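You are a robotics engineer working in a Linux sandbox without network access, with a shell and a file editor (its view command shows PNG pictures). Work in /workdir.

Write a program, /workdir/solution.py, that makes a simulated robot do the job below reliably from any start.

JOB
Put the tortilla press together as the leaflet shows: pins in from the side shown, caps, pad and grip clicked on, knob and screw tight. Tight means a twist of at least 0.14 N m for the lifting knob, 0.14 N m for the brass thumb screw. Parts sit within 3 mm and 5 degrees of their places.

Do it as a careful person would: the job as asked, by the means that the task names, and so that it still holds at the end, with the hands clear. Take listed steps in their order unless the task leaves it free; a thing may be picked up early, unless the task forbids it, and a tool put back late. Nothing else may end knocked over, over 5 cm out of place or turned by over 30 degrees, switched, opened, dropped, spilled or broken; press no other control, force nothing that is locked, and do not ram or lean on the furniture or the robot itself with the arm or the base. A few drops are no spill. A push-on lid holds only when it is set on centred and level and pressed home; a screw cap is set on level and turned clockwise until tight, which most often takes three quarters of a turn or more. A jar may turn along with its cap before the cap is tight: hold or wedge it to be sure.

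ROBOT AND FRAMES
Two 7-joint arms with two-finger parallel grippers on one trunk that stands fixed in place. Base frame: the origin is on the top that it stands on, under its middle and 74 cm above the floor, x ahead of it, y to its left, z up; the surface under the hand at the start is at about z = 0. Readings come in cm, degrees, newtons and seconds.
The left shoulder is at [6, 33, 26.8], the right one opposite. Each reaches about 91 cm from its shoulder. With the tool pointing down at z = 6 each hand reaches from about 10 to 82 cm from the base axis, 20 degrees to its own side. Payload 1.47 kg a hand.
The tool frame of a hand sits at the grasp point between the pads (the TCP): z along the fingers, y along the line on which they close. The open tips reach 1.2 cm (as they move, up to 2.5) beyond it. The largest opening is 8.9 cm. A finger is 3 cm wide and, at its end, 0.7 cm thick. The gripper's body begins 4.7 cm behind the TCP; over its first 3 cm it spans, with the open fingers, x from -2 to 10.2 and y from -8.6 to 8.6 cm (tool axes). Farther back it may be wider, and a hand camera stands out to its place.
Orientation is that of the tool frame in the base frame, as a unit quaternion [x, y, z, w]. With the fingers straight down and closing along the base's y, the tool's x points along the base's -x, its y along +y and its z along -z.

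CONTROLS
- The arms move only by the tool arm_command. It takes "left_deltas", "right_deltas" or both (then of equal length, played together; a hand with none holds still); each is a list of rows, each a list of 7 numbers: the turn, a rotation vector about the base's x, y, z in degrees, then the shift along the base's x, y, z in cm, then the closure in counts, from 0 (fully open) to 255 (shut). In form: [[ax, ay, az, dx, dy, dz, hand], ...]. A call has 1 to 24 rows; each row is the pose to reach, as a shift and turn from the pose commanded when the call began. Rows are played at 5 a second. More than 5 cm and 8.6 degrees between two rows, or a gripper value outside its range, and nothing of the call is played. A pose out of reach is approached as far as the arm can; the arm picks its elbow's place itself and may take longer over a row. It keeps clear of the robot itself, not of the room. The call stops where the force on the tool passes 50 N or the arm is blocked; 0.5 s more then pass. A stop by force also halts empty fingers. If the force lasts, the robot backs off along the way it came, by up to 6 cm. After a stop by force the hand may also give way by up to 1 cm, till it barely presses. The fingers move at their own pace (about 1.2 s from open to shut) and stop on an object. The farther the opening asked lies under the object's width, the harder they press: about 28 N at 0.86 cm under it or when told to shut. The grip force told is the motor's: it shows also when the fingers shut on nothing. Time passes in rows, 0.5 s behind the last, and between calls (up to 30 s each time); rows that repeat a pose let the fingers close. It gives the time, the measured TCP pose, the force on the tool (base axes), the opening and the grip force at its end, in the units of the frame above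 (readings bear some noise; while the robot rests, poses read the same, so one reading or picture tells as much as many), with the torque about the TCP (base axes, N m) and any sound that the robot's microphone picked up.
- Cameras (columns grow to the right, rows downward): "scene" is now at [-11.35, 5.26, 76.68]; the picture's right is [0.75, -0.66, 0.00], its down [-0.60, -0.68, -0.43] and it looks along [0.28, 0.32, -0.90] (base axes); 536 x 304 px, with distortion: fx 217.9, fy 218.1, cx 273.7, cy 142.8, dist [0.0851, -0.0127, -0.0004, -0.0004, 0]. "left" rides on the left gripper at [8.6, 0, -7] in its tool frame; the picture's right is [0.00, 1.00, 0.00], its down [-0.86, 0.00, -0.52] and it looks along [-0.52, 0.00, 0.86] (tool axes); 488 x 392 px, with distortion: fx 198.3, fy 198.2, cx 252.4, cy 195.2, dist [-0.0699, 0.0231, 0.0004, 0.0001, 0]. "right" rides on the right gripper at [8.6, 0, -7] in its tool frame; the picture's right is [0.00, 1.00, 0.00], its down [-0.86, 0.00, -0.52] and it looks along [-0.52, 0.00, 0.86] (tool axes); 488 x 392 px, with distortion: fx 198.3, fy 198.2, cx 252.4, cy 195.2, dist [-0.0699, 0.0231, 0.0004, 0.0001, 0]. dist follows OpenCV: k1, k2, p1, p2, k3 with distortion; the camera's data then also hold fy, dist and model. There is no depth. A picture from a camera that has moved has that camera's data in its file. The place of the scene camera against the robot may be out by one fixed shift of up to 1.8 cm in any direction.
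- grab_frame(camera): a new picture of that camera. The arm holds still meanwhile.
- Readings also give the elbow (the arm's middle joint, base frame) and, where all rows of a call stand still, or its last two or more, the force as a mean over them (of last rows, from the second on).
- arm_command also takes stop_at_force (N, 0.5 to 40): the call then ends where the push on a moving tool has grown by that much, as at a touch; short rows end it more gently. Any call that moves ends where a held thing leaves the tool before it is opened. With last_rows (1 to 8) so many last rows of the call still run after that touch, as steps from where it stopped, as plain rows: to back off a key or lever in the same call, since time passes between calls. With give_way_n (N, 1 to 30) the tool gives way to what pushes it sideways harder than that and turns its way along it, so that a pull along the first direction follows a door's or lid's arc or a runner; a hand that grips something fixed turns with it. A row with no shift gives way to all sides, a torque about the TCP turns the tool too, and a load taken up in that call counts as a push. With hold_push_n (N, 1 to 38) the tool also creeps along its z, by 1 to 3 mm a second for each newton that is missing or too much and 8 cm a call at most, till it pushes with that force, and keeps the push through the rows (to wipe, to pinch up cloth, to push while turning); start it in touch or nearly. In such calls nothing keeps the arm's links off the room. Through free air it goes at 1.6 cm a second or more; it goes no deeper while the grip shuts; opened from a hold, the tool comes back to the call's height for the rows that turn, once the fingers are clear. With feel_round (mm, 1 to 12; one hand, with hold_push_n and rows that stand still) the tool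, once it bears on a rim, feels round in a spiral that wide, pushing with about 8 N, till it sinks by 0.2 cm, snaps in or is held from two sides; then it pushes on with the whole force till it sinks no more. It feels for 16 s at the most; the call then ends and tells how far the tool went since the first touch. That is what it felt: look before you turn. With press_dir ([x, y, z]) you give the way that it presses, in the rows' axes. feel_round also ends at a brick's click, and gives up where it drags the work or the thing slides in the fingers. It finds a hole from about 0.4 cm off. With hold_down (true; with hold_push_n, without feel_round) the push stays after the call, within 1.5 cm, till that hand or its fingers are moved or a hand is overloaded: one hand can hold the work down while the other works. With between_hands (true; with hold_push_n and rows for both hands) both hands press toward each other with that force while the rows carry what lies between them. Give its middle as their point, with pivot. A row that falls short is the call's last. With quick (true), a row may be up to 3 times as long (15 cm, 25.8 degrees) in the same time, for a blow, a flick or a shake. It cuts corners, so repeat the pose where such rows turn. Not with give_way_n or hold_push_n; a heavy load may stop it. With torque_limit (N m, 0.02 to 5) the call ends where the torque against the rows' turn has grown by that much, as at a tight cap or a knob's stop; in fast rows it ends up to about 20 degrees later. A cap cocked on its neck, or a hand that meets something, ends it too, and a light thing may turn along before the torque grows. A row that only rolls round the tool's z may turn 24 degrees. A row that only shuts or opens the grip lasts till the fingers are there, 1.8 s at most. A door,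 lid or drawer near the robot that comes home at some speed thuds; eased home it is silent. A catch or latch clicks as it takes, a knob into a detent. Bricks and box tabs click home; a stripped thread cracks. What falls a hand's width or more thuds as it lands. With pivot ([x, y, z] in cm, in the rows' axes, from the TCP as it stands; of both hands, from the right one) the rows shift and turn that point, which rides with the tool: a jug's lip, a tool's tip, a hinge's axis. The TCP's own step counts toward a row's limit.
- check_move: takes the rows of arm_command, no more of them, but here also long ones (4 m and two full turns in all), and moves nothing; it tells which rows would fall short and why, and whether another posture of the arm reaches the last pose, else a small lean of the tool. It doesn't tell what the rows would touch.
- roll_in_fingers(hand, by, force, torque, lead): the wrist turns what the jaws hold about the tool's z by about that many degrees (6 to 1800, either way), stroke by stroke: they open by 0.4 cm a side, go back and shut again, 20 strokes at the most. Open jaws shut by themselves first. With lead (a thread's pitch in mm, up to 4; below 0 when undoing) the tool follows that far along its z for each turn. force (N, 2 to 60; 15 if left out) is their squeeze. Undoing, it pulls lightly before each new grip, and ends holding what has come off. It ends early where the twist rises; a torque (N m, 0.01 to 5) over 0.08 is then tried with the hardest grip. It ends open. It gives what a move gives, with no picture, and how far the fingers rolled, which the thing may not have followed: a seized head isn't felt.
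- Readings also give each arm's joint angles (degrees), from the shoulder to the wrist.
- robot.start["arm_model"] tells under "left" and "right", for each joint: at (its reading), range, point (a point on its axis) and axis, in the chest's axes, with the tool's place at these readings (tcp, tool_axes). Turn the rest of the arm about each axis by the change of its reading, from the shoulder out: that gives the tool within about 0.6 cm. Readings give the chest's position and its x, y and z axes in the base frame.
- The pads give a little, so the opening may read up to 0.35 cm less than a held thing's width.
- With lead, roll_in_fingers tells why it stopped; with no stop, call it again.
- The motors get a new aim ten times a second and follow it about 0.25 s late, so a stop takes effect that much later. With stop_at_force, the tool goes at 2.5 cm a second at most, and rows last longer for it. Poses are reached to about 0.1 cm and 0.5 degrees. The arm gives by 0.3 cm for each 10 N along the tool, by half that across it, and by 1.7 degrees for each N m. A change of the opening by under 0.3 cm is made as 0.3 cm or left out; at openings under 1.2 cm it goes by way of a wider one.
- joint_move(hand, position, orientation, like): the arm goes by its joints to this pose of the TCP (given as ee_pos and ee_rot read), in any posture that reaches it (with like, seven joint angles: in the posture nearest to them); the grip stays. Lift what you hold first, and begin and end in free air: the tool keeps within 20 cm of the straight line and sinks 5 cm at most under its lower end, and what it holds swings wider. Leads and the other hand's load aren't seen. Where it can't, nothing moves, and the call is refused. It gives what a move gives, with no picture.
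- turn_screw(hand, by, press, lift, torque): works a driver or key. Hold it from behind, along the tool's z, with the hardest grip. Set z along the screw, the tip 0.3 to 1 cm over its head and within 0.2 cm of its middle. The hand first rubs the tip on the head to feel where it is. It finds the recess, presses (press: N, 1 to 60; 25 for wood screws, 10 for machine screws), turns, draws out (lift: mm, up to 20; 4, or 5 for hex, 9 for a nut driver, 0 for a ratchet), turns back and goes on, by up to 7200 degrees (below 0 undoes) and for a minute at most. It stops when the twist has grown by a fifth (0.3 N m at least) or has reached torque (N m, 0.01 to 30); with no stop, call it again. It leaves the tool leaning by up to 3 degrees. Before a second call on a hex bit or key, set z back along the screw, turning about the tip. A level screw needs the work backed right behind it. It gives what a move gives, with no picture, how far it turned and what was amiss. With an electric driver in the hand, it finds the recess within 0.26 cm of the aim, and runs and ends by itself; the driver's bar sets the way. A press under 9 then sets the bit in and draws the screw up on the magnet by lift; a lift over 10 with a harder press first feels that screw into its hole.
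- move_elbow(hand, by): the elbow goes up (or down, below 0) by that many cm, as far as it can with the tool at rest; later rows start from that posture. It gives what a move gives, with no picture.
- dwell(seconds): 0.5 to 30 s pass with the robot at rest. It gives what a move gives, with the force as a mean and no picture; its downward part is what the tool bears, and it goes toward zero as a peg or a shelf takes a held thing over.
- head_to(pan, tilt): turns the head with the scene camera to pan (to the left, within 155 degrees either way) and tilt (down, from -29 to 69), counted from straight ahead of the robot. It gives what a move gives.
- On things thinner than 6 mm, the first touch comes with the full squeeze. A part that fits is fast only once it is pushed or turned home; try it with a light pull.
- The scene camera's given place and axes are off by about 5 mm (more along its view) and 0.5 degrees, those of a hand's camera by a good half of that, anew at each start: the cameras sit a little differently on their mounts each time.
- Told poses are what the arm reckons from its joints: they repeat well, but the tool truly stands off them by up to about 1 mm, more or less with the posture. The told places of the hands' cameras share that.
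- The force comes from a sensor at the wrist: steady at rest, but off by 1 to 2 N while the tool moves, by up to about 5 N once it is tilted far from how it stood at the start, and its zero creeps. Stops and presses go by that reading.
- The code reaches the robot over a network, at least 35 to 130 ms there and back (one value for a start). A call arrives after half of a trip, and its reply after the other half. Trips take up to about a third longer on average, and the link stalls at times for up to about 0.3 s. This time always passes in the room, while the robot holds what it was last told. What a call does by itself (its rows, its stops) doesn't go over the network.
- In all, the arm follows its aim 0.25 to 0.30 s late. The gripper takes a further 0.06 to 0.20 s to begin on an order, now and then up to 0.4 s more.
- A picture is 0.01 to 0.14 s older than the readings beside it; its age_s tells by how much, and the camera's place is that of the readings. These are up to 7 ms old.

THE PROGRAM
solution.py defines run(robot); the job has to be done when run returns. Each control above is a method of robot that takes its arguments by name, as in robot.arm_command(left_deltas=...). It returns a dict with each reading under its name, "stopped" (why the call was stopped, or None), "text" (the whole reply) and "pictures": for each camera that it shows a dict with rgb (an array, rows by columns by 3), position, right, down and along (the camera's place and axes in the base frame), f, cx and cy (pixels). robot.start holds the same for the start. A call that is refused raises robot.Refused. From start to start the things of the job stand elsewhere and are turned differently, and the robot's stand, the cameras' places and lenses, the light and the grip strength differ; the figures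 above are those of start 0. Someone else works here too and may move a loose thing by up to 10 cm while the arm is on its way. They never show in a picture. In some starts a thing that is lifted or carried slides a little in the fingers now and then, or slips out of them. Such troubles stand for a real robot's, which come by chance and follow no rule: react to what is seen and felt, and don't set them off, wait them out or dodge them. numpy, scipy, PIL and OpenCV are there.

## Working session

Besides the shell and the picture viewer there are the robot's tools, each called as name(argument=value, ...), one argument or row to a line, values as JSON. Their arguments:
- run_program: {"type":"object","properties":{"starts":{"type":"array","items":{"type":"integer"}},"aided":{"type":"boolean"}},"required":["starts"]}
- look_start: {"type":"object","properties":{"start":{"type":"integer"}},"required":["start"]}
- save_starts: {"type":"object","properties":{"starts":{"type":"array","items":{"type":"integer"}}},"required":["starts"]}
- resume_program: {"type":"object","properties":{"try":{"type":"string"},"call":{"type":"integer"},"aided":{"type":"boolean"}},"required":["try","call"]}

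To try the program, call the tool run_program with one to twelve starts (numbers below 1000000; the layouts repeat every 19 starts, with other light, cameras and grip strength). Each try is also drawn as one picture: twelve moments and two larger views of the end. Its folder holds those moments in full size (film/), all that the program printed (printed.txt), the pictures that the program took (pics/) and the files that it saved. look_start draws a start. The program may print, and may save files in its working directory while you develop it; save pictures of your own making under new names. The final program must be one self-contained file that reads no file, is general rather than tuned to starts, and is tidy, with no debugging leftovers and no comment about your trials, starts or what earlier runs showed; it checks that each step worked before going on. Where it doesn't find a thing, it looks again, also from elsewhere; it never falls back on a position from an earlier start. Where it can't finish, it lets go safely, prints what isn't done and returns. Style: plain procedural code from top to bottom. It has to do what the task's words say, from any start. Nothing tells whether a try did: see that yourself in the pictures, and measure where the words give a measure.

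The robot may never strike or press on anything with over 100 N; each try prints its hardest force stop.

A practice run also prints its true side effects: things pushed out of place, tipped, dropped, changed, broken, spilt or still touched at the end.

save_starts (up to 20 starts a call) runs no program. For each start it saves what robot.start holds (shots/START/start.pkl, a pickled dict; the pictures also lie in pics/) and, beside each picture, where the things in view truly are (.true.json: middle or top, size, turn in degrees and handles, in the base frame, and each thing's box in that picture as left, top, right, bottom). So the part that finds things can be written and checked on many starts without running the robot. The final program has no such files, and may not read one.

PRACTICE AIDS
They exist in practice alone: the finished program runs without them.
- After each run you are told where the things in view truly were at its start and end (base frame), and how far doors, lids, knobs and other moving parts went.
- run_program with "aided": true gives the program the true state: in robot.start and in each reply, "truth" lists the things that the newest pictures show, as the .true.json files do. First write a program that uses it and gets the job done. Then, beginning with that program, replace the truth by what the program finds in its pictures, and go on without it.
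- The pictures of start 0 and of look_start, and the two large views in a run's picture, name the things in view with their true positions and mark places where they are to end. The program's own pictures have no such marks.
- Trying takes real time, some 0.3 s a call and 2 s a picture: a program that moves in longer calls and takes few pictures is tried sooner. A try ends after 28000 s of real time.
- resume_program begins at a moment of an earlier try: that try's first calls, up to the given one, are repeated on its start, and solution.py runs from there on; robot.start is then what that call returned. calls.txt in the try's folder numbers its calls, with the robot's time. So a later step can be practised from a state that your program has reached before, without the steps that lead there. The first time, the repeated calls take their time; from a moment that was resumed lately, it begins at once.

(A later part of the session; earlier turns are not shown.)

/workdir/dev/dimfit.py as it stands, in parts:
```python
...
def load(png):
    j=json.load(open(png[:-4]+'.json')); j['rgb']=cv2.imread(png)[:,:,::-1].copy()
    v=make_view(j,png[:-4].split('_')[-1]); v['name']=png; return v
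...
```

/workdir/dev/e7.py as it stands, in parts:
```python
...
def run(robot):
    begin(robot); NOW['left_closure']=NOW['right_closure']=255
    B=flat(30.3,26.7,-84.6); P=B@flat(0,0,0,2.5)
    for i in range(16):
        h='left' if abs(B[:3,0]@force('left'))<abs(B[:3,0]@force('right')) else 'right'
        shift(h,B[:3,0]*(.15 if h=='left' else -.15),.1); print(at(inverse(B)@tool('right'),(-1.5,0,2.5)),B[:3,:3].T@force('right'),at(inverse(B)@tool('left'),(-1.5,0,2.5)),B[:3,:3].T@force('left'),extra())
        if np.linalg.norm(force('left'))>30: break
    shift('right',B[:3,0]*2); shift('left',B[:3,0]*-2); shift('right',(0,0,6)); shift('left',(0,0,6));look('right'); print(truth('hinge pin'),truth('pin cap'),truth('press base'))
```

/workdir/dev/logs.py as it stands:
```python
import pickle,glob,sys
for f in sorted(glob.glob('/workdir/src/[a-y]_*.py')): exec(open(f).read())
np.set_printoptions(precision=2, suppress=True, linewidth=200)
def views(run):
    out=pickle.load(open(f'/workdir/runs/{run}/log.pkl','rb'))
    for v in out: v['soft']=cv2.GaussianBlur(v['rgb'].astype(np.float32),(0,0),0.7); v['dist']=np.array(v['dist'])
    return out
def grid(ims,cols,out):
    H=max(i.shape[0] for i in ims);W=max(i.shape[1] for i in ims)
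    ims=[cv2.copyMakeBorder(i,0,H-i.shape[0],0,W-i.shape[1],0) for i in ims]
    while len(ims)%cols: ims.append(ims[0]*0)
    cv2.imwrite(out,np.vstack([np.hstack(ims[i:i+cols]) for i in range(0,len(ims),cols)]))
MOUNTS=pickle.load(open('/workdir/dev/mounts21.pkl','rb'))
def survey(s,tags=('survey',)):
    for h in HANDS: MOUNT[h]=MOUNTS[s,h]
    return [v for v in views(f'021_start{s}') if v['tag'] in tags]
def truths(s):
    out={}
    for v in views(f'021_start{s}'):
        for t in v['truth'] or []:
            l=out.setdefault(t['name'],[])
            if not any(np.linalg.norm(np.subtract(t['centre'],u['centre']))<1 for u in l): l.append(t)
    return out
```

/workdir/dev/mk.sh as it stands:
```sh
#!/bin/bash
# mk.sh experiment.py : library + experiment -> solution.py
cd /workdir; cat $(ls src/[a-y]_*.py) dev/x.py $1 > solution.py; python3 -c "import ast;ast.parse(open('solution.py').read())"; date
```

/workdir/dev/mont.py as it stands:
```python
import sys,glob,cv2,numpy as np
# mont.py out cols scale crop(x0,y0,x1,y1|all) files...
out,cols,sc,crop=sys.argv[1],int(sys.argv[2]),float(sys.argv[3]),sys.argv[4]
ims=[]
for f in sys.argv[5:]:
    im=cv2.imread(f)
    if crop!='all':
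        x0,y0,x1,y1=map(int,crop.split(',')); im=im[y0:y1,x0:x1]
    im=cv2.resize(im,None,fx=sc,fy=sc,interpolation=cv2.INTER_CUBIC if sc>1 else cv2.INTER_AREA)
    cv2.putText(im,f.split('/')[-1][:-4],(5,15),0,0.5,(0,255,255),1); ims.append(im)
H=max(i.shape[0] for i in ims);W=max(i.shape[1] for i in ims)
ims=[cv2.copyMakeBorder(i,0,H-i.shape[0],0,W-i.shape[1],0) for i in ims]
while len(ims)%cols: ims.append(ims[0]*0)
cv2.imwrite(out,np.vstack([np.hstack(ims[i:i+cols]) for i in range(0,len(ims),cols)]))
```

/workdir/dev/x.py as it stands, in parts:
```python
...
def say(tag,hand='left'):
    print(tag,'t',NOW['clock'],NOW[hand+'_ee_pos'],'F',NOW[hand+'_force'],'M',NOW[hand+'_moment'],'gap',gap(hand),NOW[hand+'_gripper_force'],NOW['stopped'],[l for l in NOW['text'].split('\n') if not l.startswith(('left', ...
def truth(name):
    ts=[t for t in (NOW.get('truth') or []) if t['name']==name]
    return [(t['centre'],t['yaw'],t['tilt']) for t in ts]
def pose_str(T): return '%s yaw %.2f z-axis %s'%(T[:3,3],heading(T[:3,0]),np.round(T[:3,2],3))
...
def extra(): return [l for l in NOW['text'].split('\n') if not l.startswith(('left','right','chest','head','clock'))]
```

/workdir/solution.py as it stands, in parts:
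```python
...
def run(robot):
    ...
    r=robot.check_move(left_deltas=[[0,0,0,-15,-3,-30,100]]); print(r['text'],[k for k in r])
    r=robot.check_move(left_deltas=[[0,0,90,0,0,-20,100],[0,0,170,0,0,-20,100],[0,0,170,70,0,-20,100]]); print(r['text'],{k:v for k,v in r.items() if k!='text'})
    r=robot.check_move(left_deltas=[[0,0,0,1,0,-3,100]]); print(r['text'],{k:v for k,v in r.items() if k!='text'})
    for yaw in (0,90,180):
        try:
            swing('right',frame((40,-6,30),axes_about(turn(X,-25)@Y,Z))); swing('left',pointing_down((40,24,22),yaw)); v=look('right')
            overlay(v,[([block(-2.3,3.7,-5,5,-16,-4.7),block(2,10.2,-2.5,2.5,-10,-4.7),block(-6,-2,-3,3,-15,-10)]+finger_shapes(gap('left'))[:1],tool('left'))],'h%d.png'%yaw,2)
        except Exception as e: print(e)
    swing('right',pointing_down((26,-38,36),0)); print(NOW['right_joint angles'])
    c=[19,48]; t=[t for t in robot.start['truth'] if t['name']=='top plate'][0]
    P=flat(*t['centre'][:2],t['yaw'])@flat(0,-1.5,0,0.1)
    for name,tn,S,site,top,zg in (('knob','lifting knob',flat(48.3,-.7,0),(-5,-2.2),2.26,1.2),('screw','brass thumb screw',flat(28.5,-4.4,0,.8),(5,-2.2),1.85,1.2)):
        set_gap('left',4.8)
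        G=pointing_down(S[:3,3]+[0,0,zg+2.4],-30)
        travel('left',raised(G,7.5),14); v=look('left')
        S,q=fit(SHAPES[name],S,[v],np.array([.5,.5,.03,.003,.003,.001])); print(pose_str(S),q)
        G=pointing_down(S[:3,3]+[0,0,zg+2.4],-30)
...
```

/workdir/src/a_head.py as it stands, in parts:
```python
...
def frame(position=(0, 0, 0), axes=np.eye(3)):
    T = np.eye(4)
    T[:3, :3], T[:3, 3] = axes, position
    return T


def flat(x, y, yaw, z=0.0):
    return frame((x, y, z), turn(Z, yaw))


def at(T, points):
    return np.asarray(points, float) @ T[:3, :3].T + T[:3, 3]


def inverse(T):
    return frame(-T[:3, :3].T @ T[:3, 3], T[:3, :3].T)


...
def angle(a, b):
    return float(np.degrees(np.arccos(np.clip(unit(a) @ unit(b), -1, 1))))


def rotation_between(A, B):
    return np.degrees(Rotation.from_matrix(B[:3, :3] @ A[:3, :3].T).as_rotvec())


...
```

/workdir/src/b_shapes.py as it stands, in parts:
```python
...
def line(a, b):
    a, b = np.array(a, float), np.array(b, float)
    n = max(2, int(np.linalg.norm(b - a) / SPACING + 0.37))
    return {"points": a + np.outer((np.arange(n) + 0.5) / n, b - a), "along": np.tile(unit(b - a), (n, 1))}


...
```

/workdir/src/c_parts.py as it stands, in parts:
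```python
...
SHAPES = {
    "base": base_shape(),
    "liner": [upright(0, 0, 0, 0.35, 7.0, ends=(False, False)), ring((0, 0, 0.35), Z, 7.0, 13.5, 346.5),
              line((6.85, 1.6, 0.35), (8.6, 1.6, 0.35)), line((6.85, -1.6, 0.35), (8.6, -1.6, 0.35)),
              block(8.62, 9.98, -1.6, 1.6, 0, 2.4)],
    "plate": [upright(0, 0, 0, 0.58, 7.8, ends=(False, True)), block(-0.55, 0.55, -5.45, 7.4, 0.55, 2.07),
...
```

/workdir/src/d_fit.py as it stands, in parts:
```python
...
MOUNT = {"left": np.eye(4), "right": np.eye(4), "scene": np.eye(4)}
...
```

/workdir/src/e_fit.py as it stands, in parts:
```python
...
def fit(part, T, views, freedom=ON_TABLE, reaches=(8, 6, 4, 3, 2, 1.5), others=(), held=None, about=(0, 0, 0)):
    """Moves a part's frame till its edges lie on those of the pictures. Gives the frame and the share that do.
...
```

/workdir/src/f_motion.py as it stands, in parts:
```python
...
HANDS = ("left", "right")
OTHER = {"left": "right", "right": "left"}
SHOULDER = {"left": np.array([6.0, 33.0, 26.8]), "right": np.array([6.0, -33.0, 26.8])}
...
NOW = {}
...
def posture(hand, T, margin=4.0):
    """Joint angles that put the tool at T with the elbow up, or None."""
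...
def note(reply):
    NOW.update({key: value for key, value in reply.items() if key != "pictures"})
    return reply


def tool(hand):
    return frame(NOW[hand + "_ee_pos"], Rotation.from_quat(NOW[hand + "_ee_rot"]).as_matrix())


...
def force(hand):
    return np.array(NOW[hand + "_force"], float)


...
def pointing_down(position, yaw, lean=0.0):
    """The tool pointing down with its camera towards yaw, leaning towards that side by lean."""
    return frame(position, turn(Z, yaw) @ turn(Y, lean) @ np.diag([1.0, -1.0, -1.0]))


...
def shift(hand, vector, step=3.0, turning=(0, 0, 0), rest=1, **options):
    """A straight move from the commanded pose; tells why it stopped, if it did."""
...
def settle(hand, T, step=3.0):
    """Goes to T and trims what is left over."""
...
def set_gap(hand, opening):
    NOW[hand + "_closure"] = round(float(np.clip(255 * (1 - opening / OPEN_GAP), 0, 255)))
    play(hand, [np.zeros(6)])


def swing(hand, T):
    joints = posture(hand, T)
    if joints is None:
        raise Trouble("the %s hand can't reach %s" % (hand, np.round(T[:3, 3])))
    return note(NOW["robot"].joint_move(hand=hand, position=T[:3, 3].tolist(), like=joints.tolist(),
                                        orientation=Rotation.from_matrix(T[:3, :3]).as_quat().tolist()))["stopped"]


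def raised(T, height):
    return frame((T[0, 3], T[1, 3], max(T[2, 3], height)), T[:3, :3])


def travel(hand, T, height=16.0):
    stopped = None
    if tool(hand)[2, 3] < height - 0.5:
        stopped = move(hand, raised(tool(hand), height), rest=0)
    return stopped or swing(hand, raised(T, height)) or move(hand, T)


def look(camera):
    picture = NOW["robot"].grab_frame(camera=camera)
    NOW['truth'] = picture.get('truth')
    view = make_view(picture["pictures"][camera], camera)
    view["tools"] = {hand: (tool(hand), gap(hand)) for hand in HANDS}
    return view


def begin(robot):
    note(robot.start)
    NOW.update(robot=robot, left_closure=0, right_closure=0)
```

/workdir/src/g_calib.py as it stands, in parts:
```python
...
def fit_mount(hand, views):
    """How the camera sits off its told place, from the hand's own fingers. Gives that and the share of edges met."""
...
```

run_program(
  starts=[1],
  aided=true,
)

```text
start 1: the program crashed; ended at 44 s after 29 calls; force stops 0; side effects: press knob is still touched; picture: runs/022_start1/film.png
truly, at the start (base frame, cm): press base middle [30.2, 26.7, 2.4], turned -85.0 degrees; press liner middle [40.3, 49.4, 1.2], turned -92.0 degrees; top plate middle [19.4, 47.5, 1.6], turned 9.0 degrees; press lever middle [28.8, 10.9, 3.3], turned -93.0 degrees; hinge pin middle [18.1, 2.2, 2.1], turned 177.0 degrees; hinge pin middle [23.1, 1.9, 2.1], turned 177.0 degrees; pin cap middle [17.7, -4.9, 1.6], turned 177.0 degrees; pin cap middle [22.7, -5.2, 1.6], turned 177.0 degrees; lever pad middle [47.5, 19.0, 0.7], turned -90.0 degrees; lifting knob middle [48.2, -0.8, 1.5], turned 64.0 degrees; brass thumb screw middle [28.3, -4.5, 2.1], turned 139.0 degrees; lever grip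 middle [35.3, 3.8, 1.9], turned -93.0 degrees; press leaflet middle [62.8, 25.3, 13.3], turned -91.0 degrees; rubber pad middle [23.8, 50.5, 0.1], turned -85.0 degrees; sausage slice middle [42.0, -12.7, 1.5], turned -82.0 degrees; parts board middle [29.6, 3.3, 2.6], turned -93.0 degrees
truly, at the end (base frame, cm): press base middle [30.2, 26.7, 2.4], turned -85.0 degrees; press liner middle [40.3, 49.4, 1.2], turned -92.0 degrees; top plate middle [19.4, 47.5, 1.6], turned 9.0 degrees; press lever middle [28.8, 10.9, 3.3], turned -93.0 degrees; hinge pin middle [18.1, 2.2, 2.1], turned 177.0 degrees; hinge pin middle [23.1, 1.9, 2.1], turned 177.0 degrees; pin cap middle [17.7, -4.9, 1.6], turned 177.0 degrees; pin cap middle [22.7, -5.2, 1.6], turned 177.0 degrees; lever pad middle [47.5, 19.0, 0.7], turned -90.0 degrees; lifting knob middle [15.2, 43.3, 11.9], turned 125.0 degrees; brass thumb screw middle [28.3, -4.5, 2.1], turned 139.0 degrees; lever grip middle [35.3, 3.8, 1.9], turned -93.0 degrees; rubber pad middle [23.8, 50.5, 0.1], turned -85.0 degrees; steel pick middle [22.3, -37.0, 5.8], turned -90.0 degrees; steel pick middle [22.3, -41.0, 5.8], turned -90.0 degrees; steel pick middle [22.3, -33.0, 5.8], turned -90.0 degrees
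'name': 'pin cap', 'centre': [17.7, -4.9, 1.6], 'size': [1.6, 1.6, 1.8], 'yaw': 177.0, 'tilt': 90, 'foot_top_z': [0.7, 2.5]}, {'name': 'pin cap', 'centre': [22.7, -5.2, 1.6], 'size': [1.6, 1.6, 1.8], 'yaw': 177.0, 'tilt': 90, 'foot_top_z': [0.7, 2.5]}, {'name': 'lever pad', 'centre': [47.5, 19.0, 0.7], 'size': [2.4, 2.4, 1.4], 'yaw': -90.0, 'tilt': 0, 'foot_top_z': [0.0, 1.4]}, {'name': 'lifting knob', 'centre': [48.2, -0.8, 1.5], 'size': [2.8, 2.8, 2.9], 'yaw': 64.0, 'tilt': 0, 'foot_top_z': [0.0, 2.9]}, {'name': 'brass thumb screw', 'centre': [28.3, -4.5, 2.1], 'size': [2.5, 2.5, 2.6], 'yaw': 139.0, 'tilt': 0, 'foot_top_z': [0.8, 3.4]}, {'name': 'lever grip', 'centre': [35.3, 3.8, 1.9], 'size': [2.2, 2.2, 7.8], 'yaw': -93.0, 'tilt': 90, 'foot_top_z': [0.6, 3.1]}, {'name': 'sausage slice', 'centre': [42.0, -12.7, 1.5], 'size': [3.0, 3.0, 1.6], 'yaw': -82.0, 'tilt': 0, 'foot_top_z': [0.7, 2.3]}, {'name': 'rubber pad', 'centre': [23.8, 50.5, 0.1], 'size': [13.0, 13.0, 0.2], 'yaw': -85.0, 'tilt': 0, 'foot_top_z': [0.0, 0.2]}, {'name': 'parts board', 'centre': [29.6, 3.3, 2.6], 'size': [21.0, 28.0, 5.2], 'yaw': -93.0, 'tilt': 0, 'foot_top_z': [0.0, 5.2]}, {'name': 'sausage slice', 'centre': [35.5, -12.7, 1.5], 'size': [3.0, 3.0, 1.6], 'yaw': -90.0, 'tilt': 0, 'foot_top_z': [0.7, 2.3]}], 'pictures': {}}
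[-13.4, -52.4, -0.3, 135.4, -0.2, 97.1, -13.7]
[48.18 -0.62  0.  ] yaw 0.00 z-axis [0. 0. 1.] 0.9112903225806451
knob grip t 37.4 [48.2, -0.66, 3.59] F [-0.3, 0.3, -0.2] M [-0.05, -0.04, -0.01] gap 2.75 27.7 None []
[37.9, 20.5, 0.7, 109.6, -0.3, 49.8, 8.6]
cart 43.4 [-21.0, -91.9, -27.9, 179.6, -27.8, 92.3, 9.1] None
cart 44.5 [-20.7, -91.4, -28.1, 179.5, -28.0, 91.9, 8.8] None
Traceback (most recent call last):
  File "solution.py", line 590, in run
    travel('left',goal(top+1.0),14); v=look('left'); print(NOW['clock'],NOW['left_joint angles'],posture('left',tool('left')))
    ~~~~~~^^^^^^^^^^^^^^^^^^^^^^^^^
  File "solution.py", line 492, in travel
    return stopped or swing(hand, raised(T, height)) or move(hand, T)
                      ~~~~~^^^^^^^^^^^^^^^^^^^^^^^^^
  File "solution.py", line 479, in swing
    raise Trouble("the %s hand can't reach %s" % (hand, np.round(T[:3, 3])))
<run_path>.Trouble: the left hand can't reach [15. 43. 14.]
```

```bash
cd /workdir && cut -c1-700 runs/022_start1/printed.txt | head -30; python3 dev/mont.py v/a.png 3 0.65 all runs/022_start1/h0.png runs/022_start1/h90.png runs/022_start1/h180.png
```

```text
[-0.18  0.17  0.31] 0.8362787499883801
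left hand would fall short: row 1 (row 1: joint 4 at its end (1 is at the shoulder); short by 14.3 cm and 0.0 degrees; no clear posture reaches the last pose from here) ['stopped', 'text', 'left hand would fall short', 'truth', 'pictures']
left hand would fall short: row 3 (row 3: joint 1 at its end (1 is at the shoulder); short by 29.8 cm and 0.0 degrees; no clear posture reaches the last pose from here) {'stopped': None, 'left hand would fall short': 'row 3 (row 3: joint 1 at its end (1 is at the shoulder); short by 29.8 cm and 0.0 degrees; no clear posture reaches the last pose from here)', 'truth': [{'name': 'press base', 'centre': [30.2, 26.7, 2.4], 'size': [15.6, 22.8, 4.8], 'yaw': -85.0, 'tilt': 0, 'foot_top_z': [0.0, 4.8]}, {'name': 'press liner', 'centre': [40.3, 49.4, 1.2], 'size': [17.0, 14.0, 2.4], 'yaw': -92.0, 'tilt': 0, 'foot_top_z': [0.0, 2.4]}, {'name': 'top plate', 'centre': [19.4, 47.5, 1.6], 'size': [15.6, 
every row is in reach {'stopped': None, 'every row is in reach': '', 'truth': [{'name': 'press base', 'centre': [30.2, 26.7, 2.4], 'size': [15.6, 22.8, 4.8], 'yaw': -85.0, 'tilt': 0, 'foot_top_z': [0.0, 4.8]}, {'name': 'press liner', 'centre': [40.3, 49.4, 1.2], 'size': [17.0, 14.0, 2.4], 'yaw': -92.0, 'tilt': 0, 'foot_top_z': [0.0, 2.4]}, {'name': 'top plate', 'centre': [19.4, 47.5, 1.6], 'size': [15.6, 18.6, 3.1], 'yaw': 9.0, 'tilt': 1, 'foot_top_z': [0.0, 3.3]}, {'name': 'press lever', 'centre': [28.8, 10.9, 3.3], 'size': [3.6, 5.1, 20.8], 'yaw': -93.0, 'tilt': 90, 'foot_top_z': [0.8, 5.9]}, {'name': 'hinge pin', 'centre': [18.1, 2.2, 2.1], 'size': [1.6, 1.6, 9.1], 'yaw': 177.0, 'tilt': 9
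[-13.4, -52.4, -0.3, 135.4, -0.2, 97.1, -13.7]
[48.18 -0.62  0.  ] yaw 0.00 z-axis [0. 0. 1.] 0.9112903225806451
knob grip t 37.4 [48.2, -0.66, 3.59] F [-0.3, 0.3, -0.2] M [-0.05, -0.04, -0.01] gap 2.75 27.7 None []
[37.9, 20.5, 0.7, 109.6, -0.3, 49.8, 8.6]
cart 43.4 [-21.0, -91.9, -27.9, 179.6, -27.8, 92.3, 9.1] None
cart 44.5 [-20.7, -91.4, -28.1, 179.5, -28.0, 91.9, 8.8] None
Traceback (most recent call last):
  File "solution.py", line 590, in run
    travel('left',goal(top+1.0),14); v=look('left'); print(NOW['clock'],NOW['left_joint angles'],posture('left',tool('left')))
    ~~~~~~^^^^^^^^^^^^^^^^^^^^^^^^^
  File "solution.py", line 492, in travel
    return stopped or swing(hand, raised(T, height)) or move(hand, T)
                      ~~~~~^^^^^^^^^^^^^^^^^^^^^^^^^
  File "solution.py", line 479, in swing
    raise Trouble("the %s hand can't reach %s" % (hand, np.round(T[:3, 3])))
<run_path>.Trouble: the left hand can't reach [15. 43. 14.]
```

View /workdir/v/a.png

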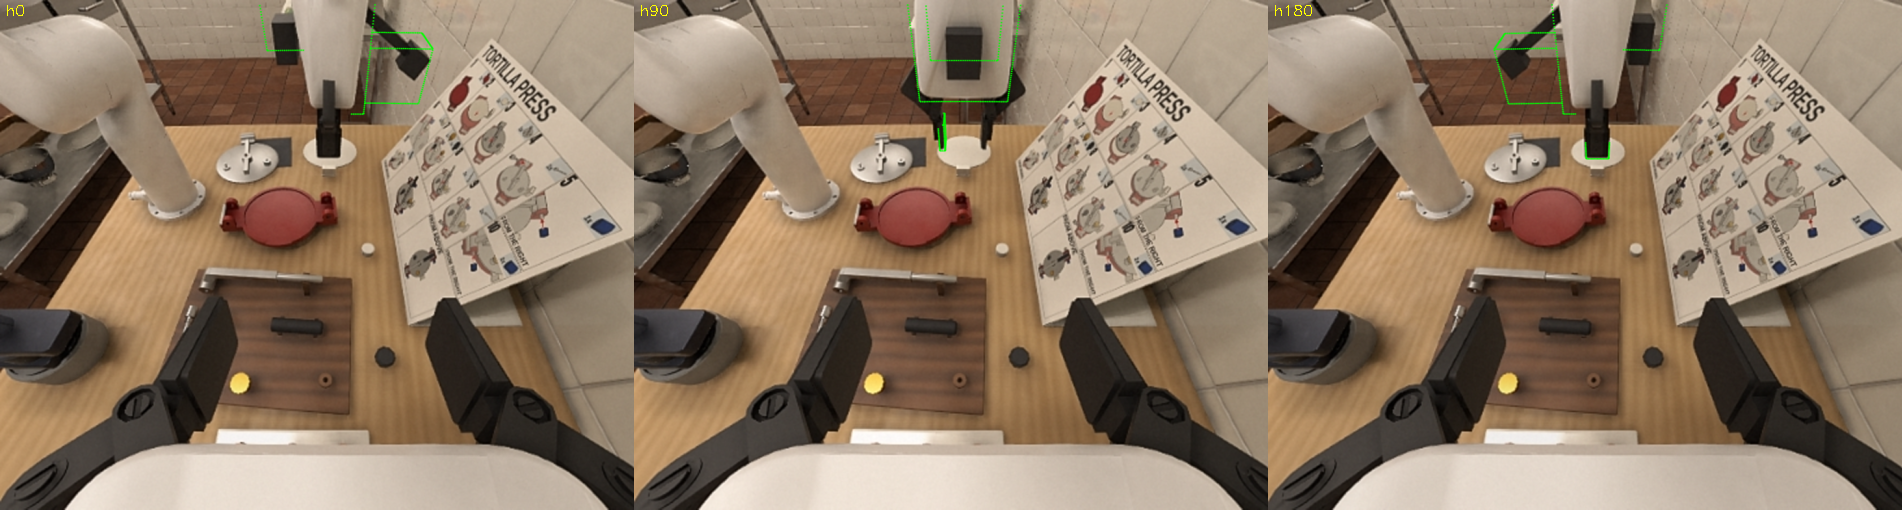

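```bash
cd /workdir
cat > dev/e15.py <<'EOF'
def run(robot):
    begin(robot); h='right'
    vs=[]
    swing('left',pointing_down((14,72,36),70))
    swing(h,pointing_down((30,12,34),10,-15))
    for g in (2,8.9,5): set_gap(h,g); vs.append(look(h))
    MOUNT[h],q=fit_mount(h,vs); print(MOUNT[h][:3,3],q)
    tr={t['name']:t for t in robot.start['truth']+NOW['truth']}
    t=tr['top plate']; P=flat(*t['centre'][:2],t['yaw'])@flat(0,-1.5,0,0.1)
    for name,tn,site,top,zg in (('knob','lifting knob',(-5,-2.2),2.26,1.2),('screw','brass thumb screw',(5,-2.2),1.85,1.2)):
        set_gap(h,4.8); S=flat(*tr[tn]['centre'][:2],0)
        G=pointing_down(S[:3,3]+[0,0,zg+2.4],10)
        travel(h,raised(G,7.5),14); v=look(h)
        S,q=fit(SHAPES[name],S,[v],np.array([.5,.5,.03,.003,.003,.001])); print(pose_str(S),q)
        G=pointing_down(S[:3,3]+[0,0,zg+2.4],10)
        settle(h,G); set_gap(h,0); say(name+' grip',h)
        held=inverse(tool(h))@S; held[1,3]=0
        shift(h,(0,0,8))
        def goal(z):
            c=at(P,(*site,z)); R=pointing_down((0,0,0),-20)[:3,:3]; return frame(c-R@held[:3,3],R)
        travel(h,goal(top+1.0),14); v=look(h); print(NOW['clock'],NOW[h+'_joint angles'],posture(h,tool(h)))
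        h2,q=fit(SHAPES[name],held,[v],np.array([.2,.03,.1,.03,.03,.001]),held=h,about=(0,0,2)); print(pose_str(held),pose_str(h2),q); held=h2
        P,q=fit(SHAPES['plate'],P,[v],np.array([.3,.3,.05,.01,.01,.03]),others=[(SHAPES[name],tool(h)@h2)]); print(pose_str(P),q)
        settle(h,goal(top+.3))
        shift(h,(0,0,-1),.15,stop_at_force=4); print(at(inverse(P)@tool(h)@held,(0,0,0)),force(h),extra())
        look(h); print(truth(tn))
        set_gap(h,4.8); note(robot.dwell(seconds=2)); look(h); print('released',truth(tn))
        set_gap(h,0); shift(h,(0,0,.5),.1); print('pull',force(h)); look(h); print(truth(tn)); shift(h,(0,0,-1),.15,stop_at_force=4)
        shift(h,(0,0,0),turning=(0,0,-30)); print('turned',force(h),extra()); set_gap(h,4.8); note(robot.dwell(seconds=1)); look(h); print('released',truth(tn))
        set_gap(h,0); shift(h,(0,0,.5),.1); print('pull',force(h)); look(h); print(truth(tn)); shift(h,(0,0,-1),.15,stop_at_force=4)
        print(NOW['clock'],NOW[h+'_joint angles']); note(robot.roll_in_fingers(hand=h,by=360,force=15,torque=0.2,lead=1.0)); say('roll',h); print(NOW[h+'_joint angles']); look(h); print(truth(tn))
        set_gap(h,4.8); shift(h,(0,0,5))
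EOF
dev/mk.sh dev/e15.py
```

```text
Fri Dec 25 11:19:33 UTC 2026
```

run_program(
  starts=[9],
  aided=true,
)

```text
start 9: the program crashed; ended at 25 s after 19 calls; force stops 0; side effects: press knob is still touched; picture: runs/023_start9/film.png
truly, at the start (base frame, cm): press base middle [33.0, 10.8, 2.4], turned -94.0 degrees; press liner middle [41.4, 30.1, 1.2], turned -88.0 degrees; top plate middle [21.9, 32.3, 1.6], turned 8.0 degrees; press lever middle [32.7, -8.5, 3.3], turned -90.0 degrees; hinge pin middle [22.6, -17.8, 2.1], turned -180.0 degrees; hinge pin middle [27.6, -17.8, 2.1], turned -180.0 degrees; pin cap middle [22.6, -24.9, 1.6], turned 180.0 degrees; pin cap middle [27.6, -24.9, 1.6], turned 180.0 degrees; lever pad middle [40.1, -25.9, 1.5], turned -162.0 degrees; lifting knob middle [7.7, 6.2, 1.5], turned -138.0 degrees; brass thumb screw middle [37.5, -3.0, 1.3], turned 48.0 degrees; lever grip middle [39.7, -15.1, 1.9], turned -90.0 degrees; parts board middle [34.0, -16.0, 2.6], turned -90.0 degrees; sausage slice middle [42.0, -32.7, 1.5], turned -82.0 degrees; sausage slice middle [35.5, -32.7, 1.5], turned -90.0 degrees; sausage slice middle [29.0, -32.7, 1.5], turned -98.0 degrees
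truly, at the end (base frame, cm): press base middle [33.0, 10.8, 2.4], turned -94.0 degrees; press liner middle [41.4, 30.1, 1.2], turned -88.0 degrees; top plate middle [21.9, 32.3, 1.6], turned 8.0 degrees; press lever middle [32.7, -8.5, 3.3], turned -90.0 degrees; hinge pin middle [22.6, -17.8, 2.1], turned -180.0 degrees; hinge pin middle [27.6, -17.8, 2.1], turned -180.0 degrees; pin cap middle [22.6, -24.9, 1.6], turned 180.0 degrees; pin cap middle [27.6, -24.9, 1.6], turned 180.0 degrees; lever pad middle [40.1, -25.9, 1.5], turned -162.0 degrees; lifting knob middle [7.8, 6.2, 11.9], turned -138.0 degrees; brass thumb screw middle [37.5, -3.0, 1.3], turned 48.0 degrees; lever grip middle [39.7, -15.1, 1.9], turned -90.0 degrees; rubber pad middle [22.2, 30.9, 0.1], turned -82.0 degrees; parts board middle [34.0, -16.0, 2.6], turned -90.0 degrees
[0.05 0.32 0.49] 0.8664507747375826
[ 7.66  6.24 -0.  ] yaw 0.00 z-axis [-0.  0.  1.] 0.9112903225806451
knob grip t 22.4 [7.62, 6.2, 3.57] F [-0.1, -0.1, 0.1] M [0.0, 0.0, 0.0] gap 2.73 25.6 None []
Traceback (most recent call last):
  File "solution.py", line 580, in run
    travel(h,goal(top+1.0),14); v=look(h); print(NOW['clock'],NOW[h+'_joint angles'],posture(h,tool(h)))
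    ~~~~~~^^^^^^^^^^^^^^^^^^^^
  File "solution.py", line 492, in travel
    return stopped or swing(hand, raised(T, height)) or move(hand, T)
                      ~~~~~^^^^^^^^^^^^^^^^^^^^^^^^^
  File "solution.py", line 480, in swing
    return note(NOW["robot"].joint_move(hand=hand, position=T[:3, 3].tolist(), like=joints.tolist(),
                ~~~~~~~~~~~~~~~~~~~~~~~^^^^^^^^^^^^^^^^^^^^^^^^^^^^^^^^^^^^^^^^^^^^^^^^^^^^^^^^^^^^^
Refused: it found no way there; nothing moved
```

```bash
cd /workdir && python3 - <<'EOF'
s=open('dev/e15.py').read()
s=s.replace("h='right'","h='left'").replace("swing('left',pointing_down((14,72,36),70))","swing('right',pointing_down((26,-38,36),0))").replace("pointing_down((30,12,34),10,-15)","pointing_down((30,30,34),10,-15)").replace("pointing_down((0,0,0),-20)","pointing_down((0,0,0),50)")
open('dev/e15.py','w').write(s)
EOF
cat > dev/e16.py <<'EOF'
def run(robot):
    begin(robot); rng=np.random.default_rng(1); log=[]
    park={'left':pointing_down((14,72,36),70),'right':pointing_down((26,-38,36),0)}
    for h in ('right','left'):
        swing(OTHER[h],park[OTHER[h]]); swing(h,pointing_down((36,SHOULDER[h][1]*.3,20),0))
        for k in range(450):
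            m=k%3
            if m==0: c=np.array([6,33.]); r=rng.uniform(9,24); a=rng.uniform(-110,110)
            elif m==1: c=np.zeros(2); r=rng.uniform(6,20); a=rng.uniform(-100,100)
            else: c=SHOULDER[h][:2]; r=rng.uniform(15,85); a=rng.uniform(-90,80) if h=='left' else rng.uniform(0,90)
            p=c+r*np.array([np.cos(np.radians(a)),np.sin(np.radians(a))])
            lean=rng.uniform(-35,65) if m==2 else rng.choice([0,0,-20,20])
            T=pointing_down((p[0],p[1],rng.uniform(3,8)),rng.uniform(-180,180),lean)
            row=np.r_[rotation_between(tool(h),T),T[:3,3]-tool(h)[:3,3],150]
            t=robot.check_move(**{h+'_deltas':[row.tolist()]})['text']
            log.append((h,T,t,{g:NOW[g+'_joint angles'] for g in HANDS}))
    pickle.dump(log,open('reach.pkl','wb'))
EOF
dev/mk.sh dev/e15.py
```

```text
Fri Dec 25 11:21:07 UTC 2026
```

run_program(
  starts=[4],
  aided=true,
)

```text
start 4: the program ran to its end; ended at 125 s after 83 calls; force stops 0; side effects: none; picture: runs/024_start4/film.png
truly, at the start (base frame, cm): press base middle [37.0, 27.6, 2.4], turned 74.0 degrees; press liner middle [45.0, 50.4, 1.2], turned 90.0 degrees; top plate middle [23.3, 52.1, 1.6], turned 134.0 degrees; press lever middle [31.7, 11.8, 3.3], turned -92.0 degrees; hinge pin middle [21.2, 2.9, 2.1], turned 178.0 degrees; hinge pin middle [26.2, 2.7, 2.1], turned 178.0 degrees; pin cap middle [21.0, -4.2, 1.6], turned 178.0 degrees; pin cap middle [26.0, -4.4, 1.6], turned 178.0 degrees; lever pad middle [36.4, -4.2, 1.5], turned -50.0 degrees; lifting knob middle [12.1, 0.8, 1.5], turned -12.0 degrees; brass thumb screw middle [51.4, -8.2, 1.3], turned -174.0 degrees; lever grip middle [38.4, 4.9, 1.9], turned -92.0 degrees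; sausage slice middle [42.0, -12.7, 1.5], turned -82.0 degrees; parts board middle [32.7, 4.3, 2.6], turned -92.0 degrees; sausage slice middle [35.5, -12.7, 1.5], turned -90.0 degrees; cheese cube middle [42.0, -18.7, 1.7], turned -82.0 degrees
truly, at the end (base frame, cm): press base middle [37.0, 27.6, 2.4], turned 74.0 degrees; press liner middle [45.0, 50.4, 1.2], turned 90.0 degrees; top plate middle [23.3, 52.3, 1.6], turned 131.0 degrees; press lever middle [31.7, 11.8, 3.3], turned -92.0 degrees; hinge pin middle [21.2, 2.9, 2.1], turned 178.0 degrees; hinge pin middle [26.2, 2.7, 2.1], turned 178.0 degrees; pin cap middle [21.0, -4.2, 1.6], turned 178.0 degrees; pin cap middle [26.0, -4.4, 1.6], turned 178.0 degrees; lever pad middle [36.4, -4.2, 1.5], turned -50.0 degrees; lifting knob middle [29.3, 50.9, 3.3], turned -2.0 degrees; brass thumb screw middle [51.8, -9.2, 0.9], turned 176.0 degrees; lever grip middle [38.4, 4.9, 1.9], turned -92.0 degrees; rubber pad middle [25.1, 48.9, 0.1], turned -87.0 degrees; steel pick middle [22.3, -37.0, 5.8], turned -90.0 degrees; steel pick middle [22.3, -41.0, 5.8], turned -90.0 degrees; steel pick middle [22.3, -33.0, 5.8], turned -90.0 degrees
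[ 0.29 -0.05 -0.3 ] 0.8752265925828637
[11.99  0.71  0.  ] yaw -0.00 z-axis [0. 0. 1.] 0.864
knob grip t 21.1 [11.95, 0.69, 3.6] F [-0.1, -0.2, 0.1] M [0.01, 0.0, 0.0] gap 2.8 27.6 None []
27.9 [-36.4, -15.9, -1.4, 163.5, -0.2, 32.4, 12.6] [-37.59 -15.97  -0.08 163.48   0.58  32.57  12.  ]
[0.04 0.   3.6 ] yaw 9.87 z-axis [ 0.   -0.01 -1.  ] [ 0.05 -0.    3.65] yaw 9.87 z-axis [ 0.01 -0.01 -1.  ] 0.9047619047619048
[24.4  53.06  0.15] yaw 134.24 z-axis [-0.01  0.02  1.  ] 0.8811188811188811
[-5.01 -2.17  1.72] [-0.2  0.   0.3] ["stopped in row 7 (left hand): the force on the tool changed by as much as was asked; the commanded pose now lies on the row's line, as far along as the tool got"]
[([29.4, 51.1, 3.5], 28.0, 1)]
released [([29.4, 51.1, 3.5], 28.0, 1)]
pull [-0.1 -0.2 -0.3]
[([29.4, 51.1, 4.0], 28.0, 1)]
turned [ 0.3 -0.8  0.1] []
released [([29.5, 51.0, 3.5], -2.0, 1)]
pull [-0.8 -0.6 -3.7]
[([29.5, 50.9, 3.8], -3.0, 2)]
52.0 [-32.0, -12.8, -6.1, 163.9, -3.3, 28.8, -15.1]
roll t 71.8 [29.21, 50.81, 5.43] F [-0.1, -0.2, -0.2] M [0.03, -0.01, 0.0] gap 4.13 0.1 None ['fingers rolled: 360.0', 'strokes: 3']
[10.9, -20.1, -55.1, 163.2, -31.4, 32.6, -175.3]
[([29.3, 50.9, 3.3], -2.0, 0)]
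[51.29 -8.26  0.  ] yaw -0.00 z-axis [0. 0. 1.] 0.9857142857142858
screw grip t 87.7 [51.31, -8.29, 3.62] F [-0.3, 0.2, 0.2] M [-0.02, -0.04, 0.0] gap 2.48 28.5 None []
94.1 [-54.8, -13.7, -2.2, 162.5, -1.1, 30.9, -5.8] [-56.79 -13.74   0.03 162.46  -0.25  31.06  -6.39]
[-0.04  0.    3.62] yaw 9.76 z-axis [ 0.01  0.   -1.  ] [-0.    0.01  3.62] yaw 9.76 z-axis [ 0.01 -0.   -1.  ] 0.06666666666666667
[24.39 53.21  0.14] yaw 131.14 z-axis [-0.01  0.01  1.  ] 0.7777777777777778
[ 4.97 -2.16  1.2 ] [-0.1 -0.1  0.1] []
[([51.8, -9.2, 0.9], 176.0, 56)]
released [([51.8, -9.2, 0.9], 176.0, 56)]
pull [-0.2 -0.1  0. ]
[([51.8, -9.2, 0.9], 176.0, 56)]
turned [ 0.  -0.1  0.1] []
released [([51.8, -9.2, 0.9], 176.0, 56)]
pull [ 0.  -0.1 -0.2]
[([51.8, -9.2, 0.9], 176.0, 56)]
120.1 [-50.5, -8.7, -6.7, 162.6, -2.4, 25.9, -35.0]
roll t 122.2 [22.71, 58.41, 4.48] F [-0.3, -0.2, 0.3] M [-0.01, -0.03, -0.01] gap 0.0 16.2 the jaws are shut, and hold nothing ['fingers rolled: 0.0', 'strokes: 0', 'stopped: the jaws are shut, and hold nothing']
[-50.5, -8.7, -6.7, 162.6, -2.5, 25.9, -35.0]
[([51.8, -9.2, 0.9], 176.0, 56)]
```

```bash
cd /workdir && dev/mk.sh dev/e16.py
```

```text
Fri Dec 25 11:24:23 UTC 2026
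```

run_program(
  starts=[4],
  aided=true,
)

```text
start 4: the program ran to its end; ended at 61 s after 904 calls; force stops 0; side effects: none; picture: runs/025_start4/film.png
truly, at the start (base frame, cm): press base middle [37.0, 27.6, 2.4], turned 74.0 degrees; press liner middle [45.0, 50.4, 1.2], turned 90.0 degrees; top plate middle [23.3, 52.1, 1.6], turned 134.0 degrees; press lever middle [31.7, 11.8, 3.3], turned -92.0 degrees; hinge pin middle [21.2, 2.9, 2.1], turned 178.0 degrees; hinge pin middle [26.2, 2.7, 2.1], turned 178.0 degrees; pin cap middle [21.0, -4.2, 1.6], turned 178.0 degrees; pin cap middle [26.0, -4.4, 1.6], turned 178.0 degrees; lever pad middle [36.4, -4.2, 1.5], turned -50.0 degrees; lifting knob middle [12.1, 0.8, 1.5], turned -12.0 degrees; brass thumb screw middle [51.4, -8.2, 1.3], turned -174.0 degrees; lever grip middle [38.4, 4.9, 1.9], turned -92.0 degrees; sausage slice middle [42.0, -12.7, 1.5], turned -82.0 degrees; parts board middle [32.7, 4.3, 2.6], turned -92.0 degrees; sausage slice middle [35.5, -12.7, 1.5], turned -90.0 degrees; cheese cube middle [42.0, -18.7, 1.7], turned -82.0 degrees
truly, at the end (base frame, cm): press base middle [37.0, 27.6, 2.4], turned 74.0 degrees; press liner middle [45.0, 50.4, 1.2], turned 90.0 degrees; top plate middle [23.3, 52.1, 1.6], turned 134.0 degrees; press lever middle [31.7, 11.8, 3.3], turned -92.0 degrees; hinge pin middle [21.2, 2.9, 2.1], turned 178.0 degrees; hinge pin middle [26.2, 2.7, 2.1], turned 178.0 degrees; pin cap middle [21.0, -4.2, 1.6], turned 178.0 degrees; pin cap middle [26.0, -4.4, 1.6], turned 178.0 degrees; lever pad middle [36.4, -4.2, 1.5], turned -50.0 degrees; lifting knob middle [12.1, 0.8, 1.5], turned -12.0 degrees; brass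 thumb screw middle [51.4, -8.2, 1.3], turned -174.0 degrees; lever grip middle [38.4, 4.9, 1.9], turned -92.0 degrees; parts board middle [32.7, 4.3, 2.6], turned -92.0 degrees; sausage slice middle [35.5, -12.7, 1.5], turned -90.0 degrees; sausage slice middle [42.0, -12.7, 1.5], turned -82.0 degrees; sausage slice middle [29.0, -12.7, 1.5], turned -98.0 degrees
```

```bash
cd /workdir && cut -c1-230 runs/024_start4/calls.txt | sed -n 46,62p; ls runs/024_start4 runs/024_start4/pics | head -40; python3 - <<'EOF'
import pickle,re,collections
log=pickle.load(open('runs/025_start4/reach.pkl','rb'))
c=collections.Counter(re.sub(r'[\d.]+ cm and [\d.]+','#',t) for _,_,t,_ in log)
for k,v in c.most_common(25): print(v,k[:260])
EOF
```

```text
46 75.3 s arm_command
47 76.4 s arm_command
48 81.5 s joint_move
49 82.9 s arm_command
50 83.0 s grab_frame
51 84.2 s arm_command
52 85.2 s arm_command
53 86.2 s arm_command
54 87.7 s arm_command
55 89.0 s arm_command
56 89.8 s arm_command
57 92.7 s joint_move
58 94.1 s arm_command
59 94.1 s grab_frame
60 95.3 s arm_command
61 96.3 s arm_command
62 97.3 s arm_command
runs/024_start4:
calls.txt
film
film.png
pics
printed.txt
solution.py

runs/024_start4/pics:
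000_left.json
000_left.png
000_right.json
000_right.png
000_scene.json
000_scene.png
005_left.json
005_left.png
007_left.json
007_left.png
010_left.json
010_left.png
014_left.json
014_left.png
025_left.json
025_left.png
031_left.json
031_left.png
035_left.json
035_left.png
039_left.json
039_left.png
045_left.json
045_left.png
048_left.json
048_left.png
053_left.json
053_left.png
061_left.json
061_left.png
072_left.json
457 every row is in reach
77 right hand would fall short: row 1 (row 1: the arm would meet the other arm; short by # degrees; no clear posture reaches the last pose from here)
38 left hand would fall short: row 1 (row 1: the arm would meet the robot's body; short by # degrees; another posture of the arm reaches the last pose)
31 left hand would fall short: row 1 (row 1: the arm would meet the robot's body; short by # degrees; no clear posture reaches the last pose from here)
26 left hand would fall short: row 1 (row 1: joint 2, 4 at its end (1 is at the shoulder); short by # degrees; another posture of the arm reaches the last pose)
23 right hand would fall short: row 1 (row 1: the arm would meet the robot's body; short by # degrees; another posture of the arm reaches the last pose)
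21 right hand would fall short: row 1 (row 1: the arm would meet the robot's body; short by # degrees; no clear posture reaches the last pose from here)
19 right hand would fall short: row 1 (row 1: the arm is stretched; short by # degrees; no clear posture reaches the last pose from here)
12 left hand would fall short: row 1 (row 1: the arm is stretched; short by # degrees; no clear posture reaches the last pose from here)
10 left hand would fall short: row 1 (row 1: joint 2, 4 at its end (1 is at the shoulder); short by # degrees; no clear posture reaches the last pose from here)
6 left hand would fall short: row 1 (row 1: joint 4 at its end (1 is at the shoulder); short by # degrees; another posture of the arm reaches the last pose)
5 right hand would fall short: row 1 (row 1: joint 2, 4 at its end (1 is at the shoulder); short by # degrees; another posture of the arm reaches the last pose)
5 left hand would fall short: row 1 (row 1: the arm would meet the other arm; short by # degrees; no clear posture reaches the last pose from here)
4 right hand would fall short: row 1 (row 1: joint 4, 7 at its end (1 is at the shoulder); short by # degrees; another posture of the arm reaches the last pose)
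4 left hand would fall short: row 1 (row 1: joint 4, 7 at its end (1 is at the shoulder); short by # degrees; another posture of the arm reaches the last pose)
3 right hand would fall short: row 1 (row 1: the arm would meet the other arm; short by # degrees; no clear posture reaches the last pose from here; it does with the tool turned by [5.0, 14.0, 0.0] degrees about the base axes)
2 left hand would fall short: row 1 (row 1: joint 7 at its end (1 is at the shoulder); short by # degrees; another posture of the arm reaches the last pose)
1 right hand would fall short: row 1 (row 1: the arm would meet the robot's body; short by # degrees; no clear posture reaches the last pose from here; it does with the tool turned by [-30.0, 3.0, 0.0] degrees about the base axes)
1 right hand would fall short: row 1 (row 1: the arm would meet the robot's body; short by # degrees; no clear posture reaches the last pose from here; it does with the tool turned by [-22.0, 17.0, 10.0] degrees about the base axes)
1 right hand would fall short: row 1 (row 1: the arm is stretched; short by # degrees; no clear posture reaches the last pose from here; it does with the tool turned by [10.0, -11.0, 0.0] degrees about the base axes)
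1 right hand would fall short: row 1 (row 1: the arm would meet the other arm; short by # degrees; no clear posture reaches the last pose from here; it does with the tool turned by [6.0, 14.0, 0.0] degrees about the base axes)
1 right hand would fall short: row 1 (row 1: the arm would meet the robot's body; short by # degrees; no clear posture reaches the last pose from here; it does with the tool turned by [3.0, 15.0, -1.0] degrees about the base axes)
1 right hand would fall short: row 1 (row 1: the arm would meet the robot's body; short by # degrees; no clear posture reaches the last pose from here; it does with the tool turned by [14.0, -5.0, 0.0] degrees about the base axes)
1 right hand would fall short: row 1 (row 1: the arm would meet the robot's body; short by # degrees; no clear posture reaches the last pose from here; it does with the tool turned by [15.0, -3.0, 0.0] degrees about the base axes)
1 right hand would fall short: row 1 (row 1: the arm would meet the robot's body; short by # degrees; no clear posture reaches the last pose from here; it does with the tool turned by [-10.0, -9.0, -7.0] degrees about the base axes)
```

```bash
cd /workdir
cat > dev/g5.py <<'EOF'
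exec(open('/workdir/dev/logs.py').read())
log=pickle.load(open('runs/025_start4/reach.pkl','rb'))
ims=[]
for h in HANDS:
    im=np.full((1000,700,3),255,np.uint8)
    f=lambda p:(int((p[0]+20)*11),int((62-p[1])*11))
    for c,r in (((6,33),6.3),((0,0),5)): cv2.circle(im,f(c),int(r*11),(0,0,0),1)
    for k,(g,T,t,_) in enumerate(log):
        if g!=h or k%3==2 or angle(T[:3,2],-Z)>1: continue
        col=(0,160,0) if 'every' in t else (0,180,255) if 'another posture' in t else (0,0,255)
        cv2.circle(im,f(T[:3,3]),4,col,-1); cv2.line(im,f(T[:3,3]),f(at(T,(2.5,0,0))),col,1,cv2.LINE_AA)
    ims.append(im)
grid(ims,2,'v/a.png')
EOF
python3 dev/g5.py; python3 dev/mont.py v/b.png 4 1 all runs/024_start4/film/*.png 2>&1 | tail -1; ls runs/024_start4/film
```

```text
00_0s.png
01_12s.png
02_18s.png
03_29s.png
04_40s.png
05_52s.png
06_72s.png
07_88s.png
08_100s.png
09_111s.png
10_118s.png
11_125s.png
```

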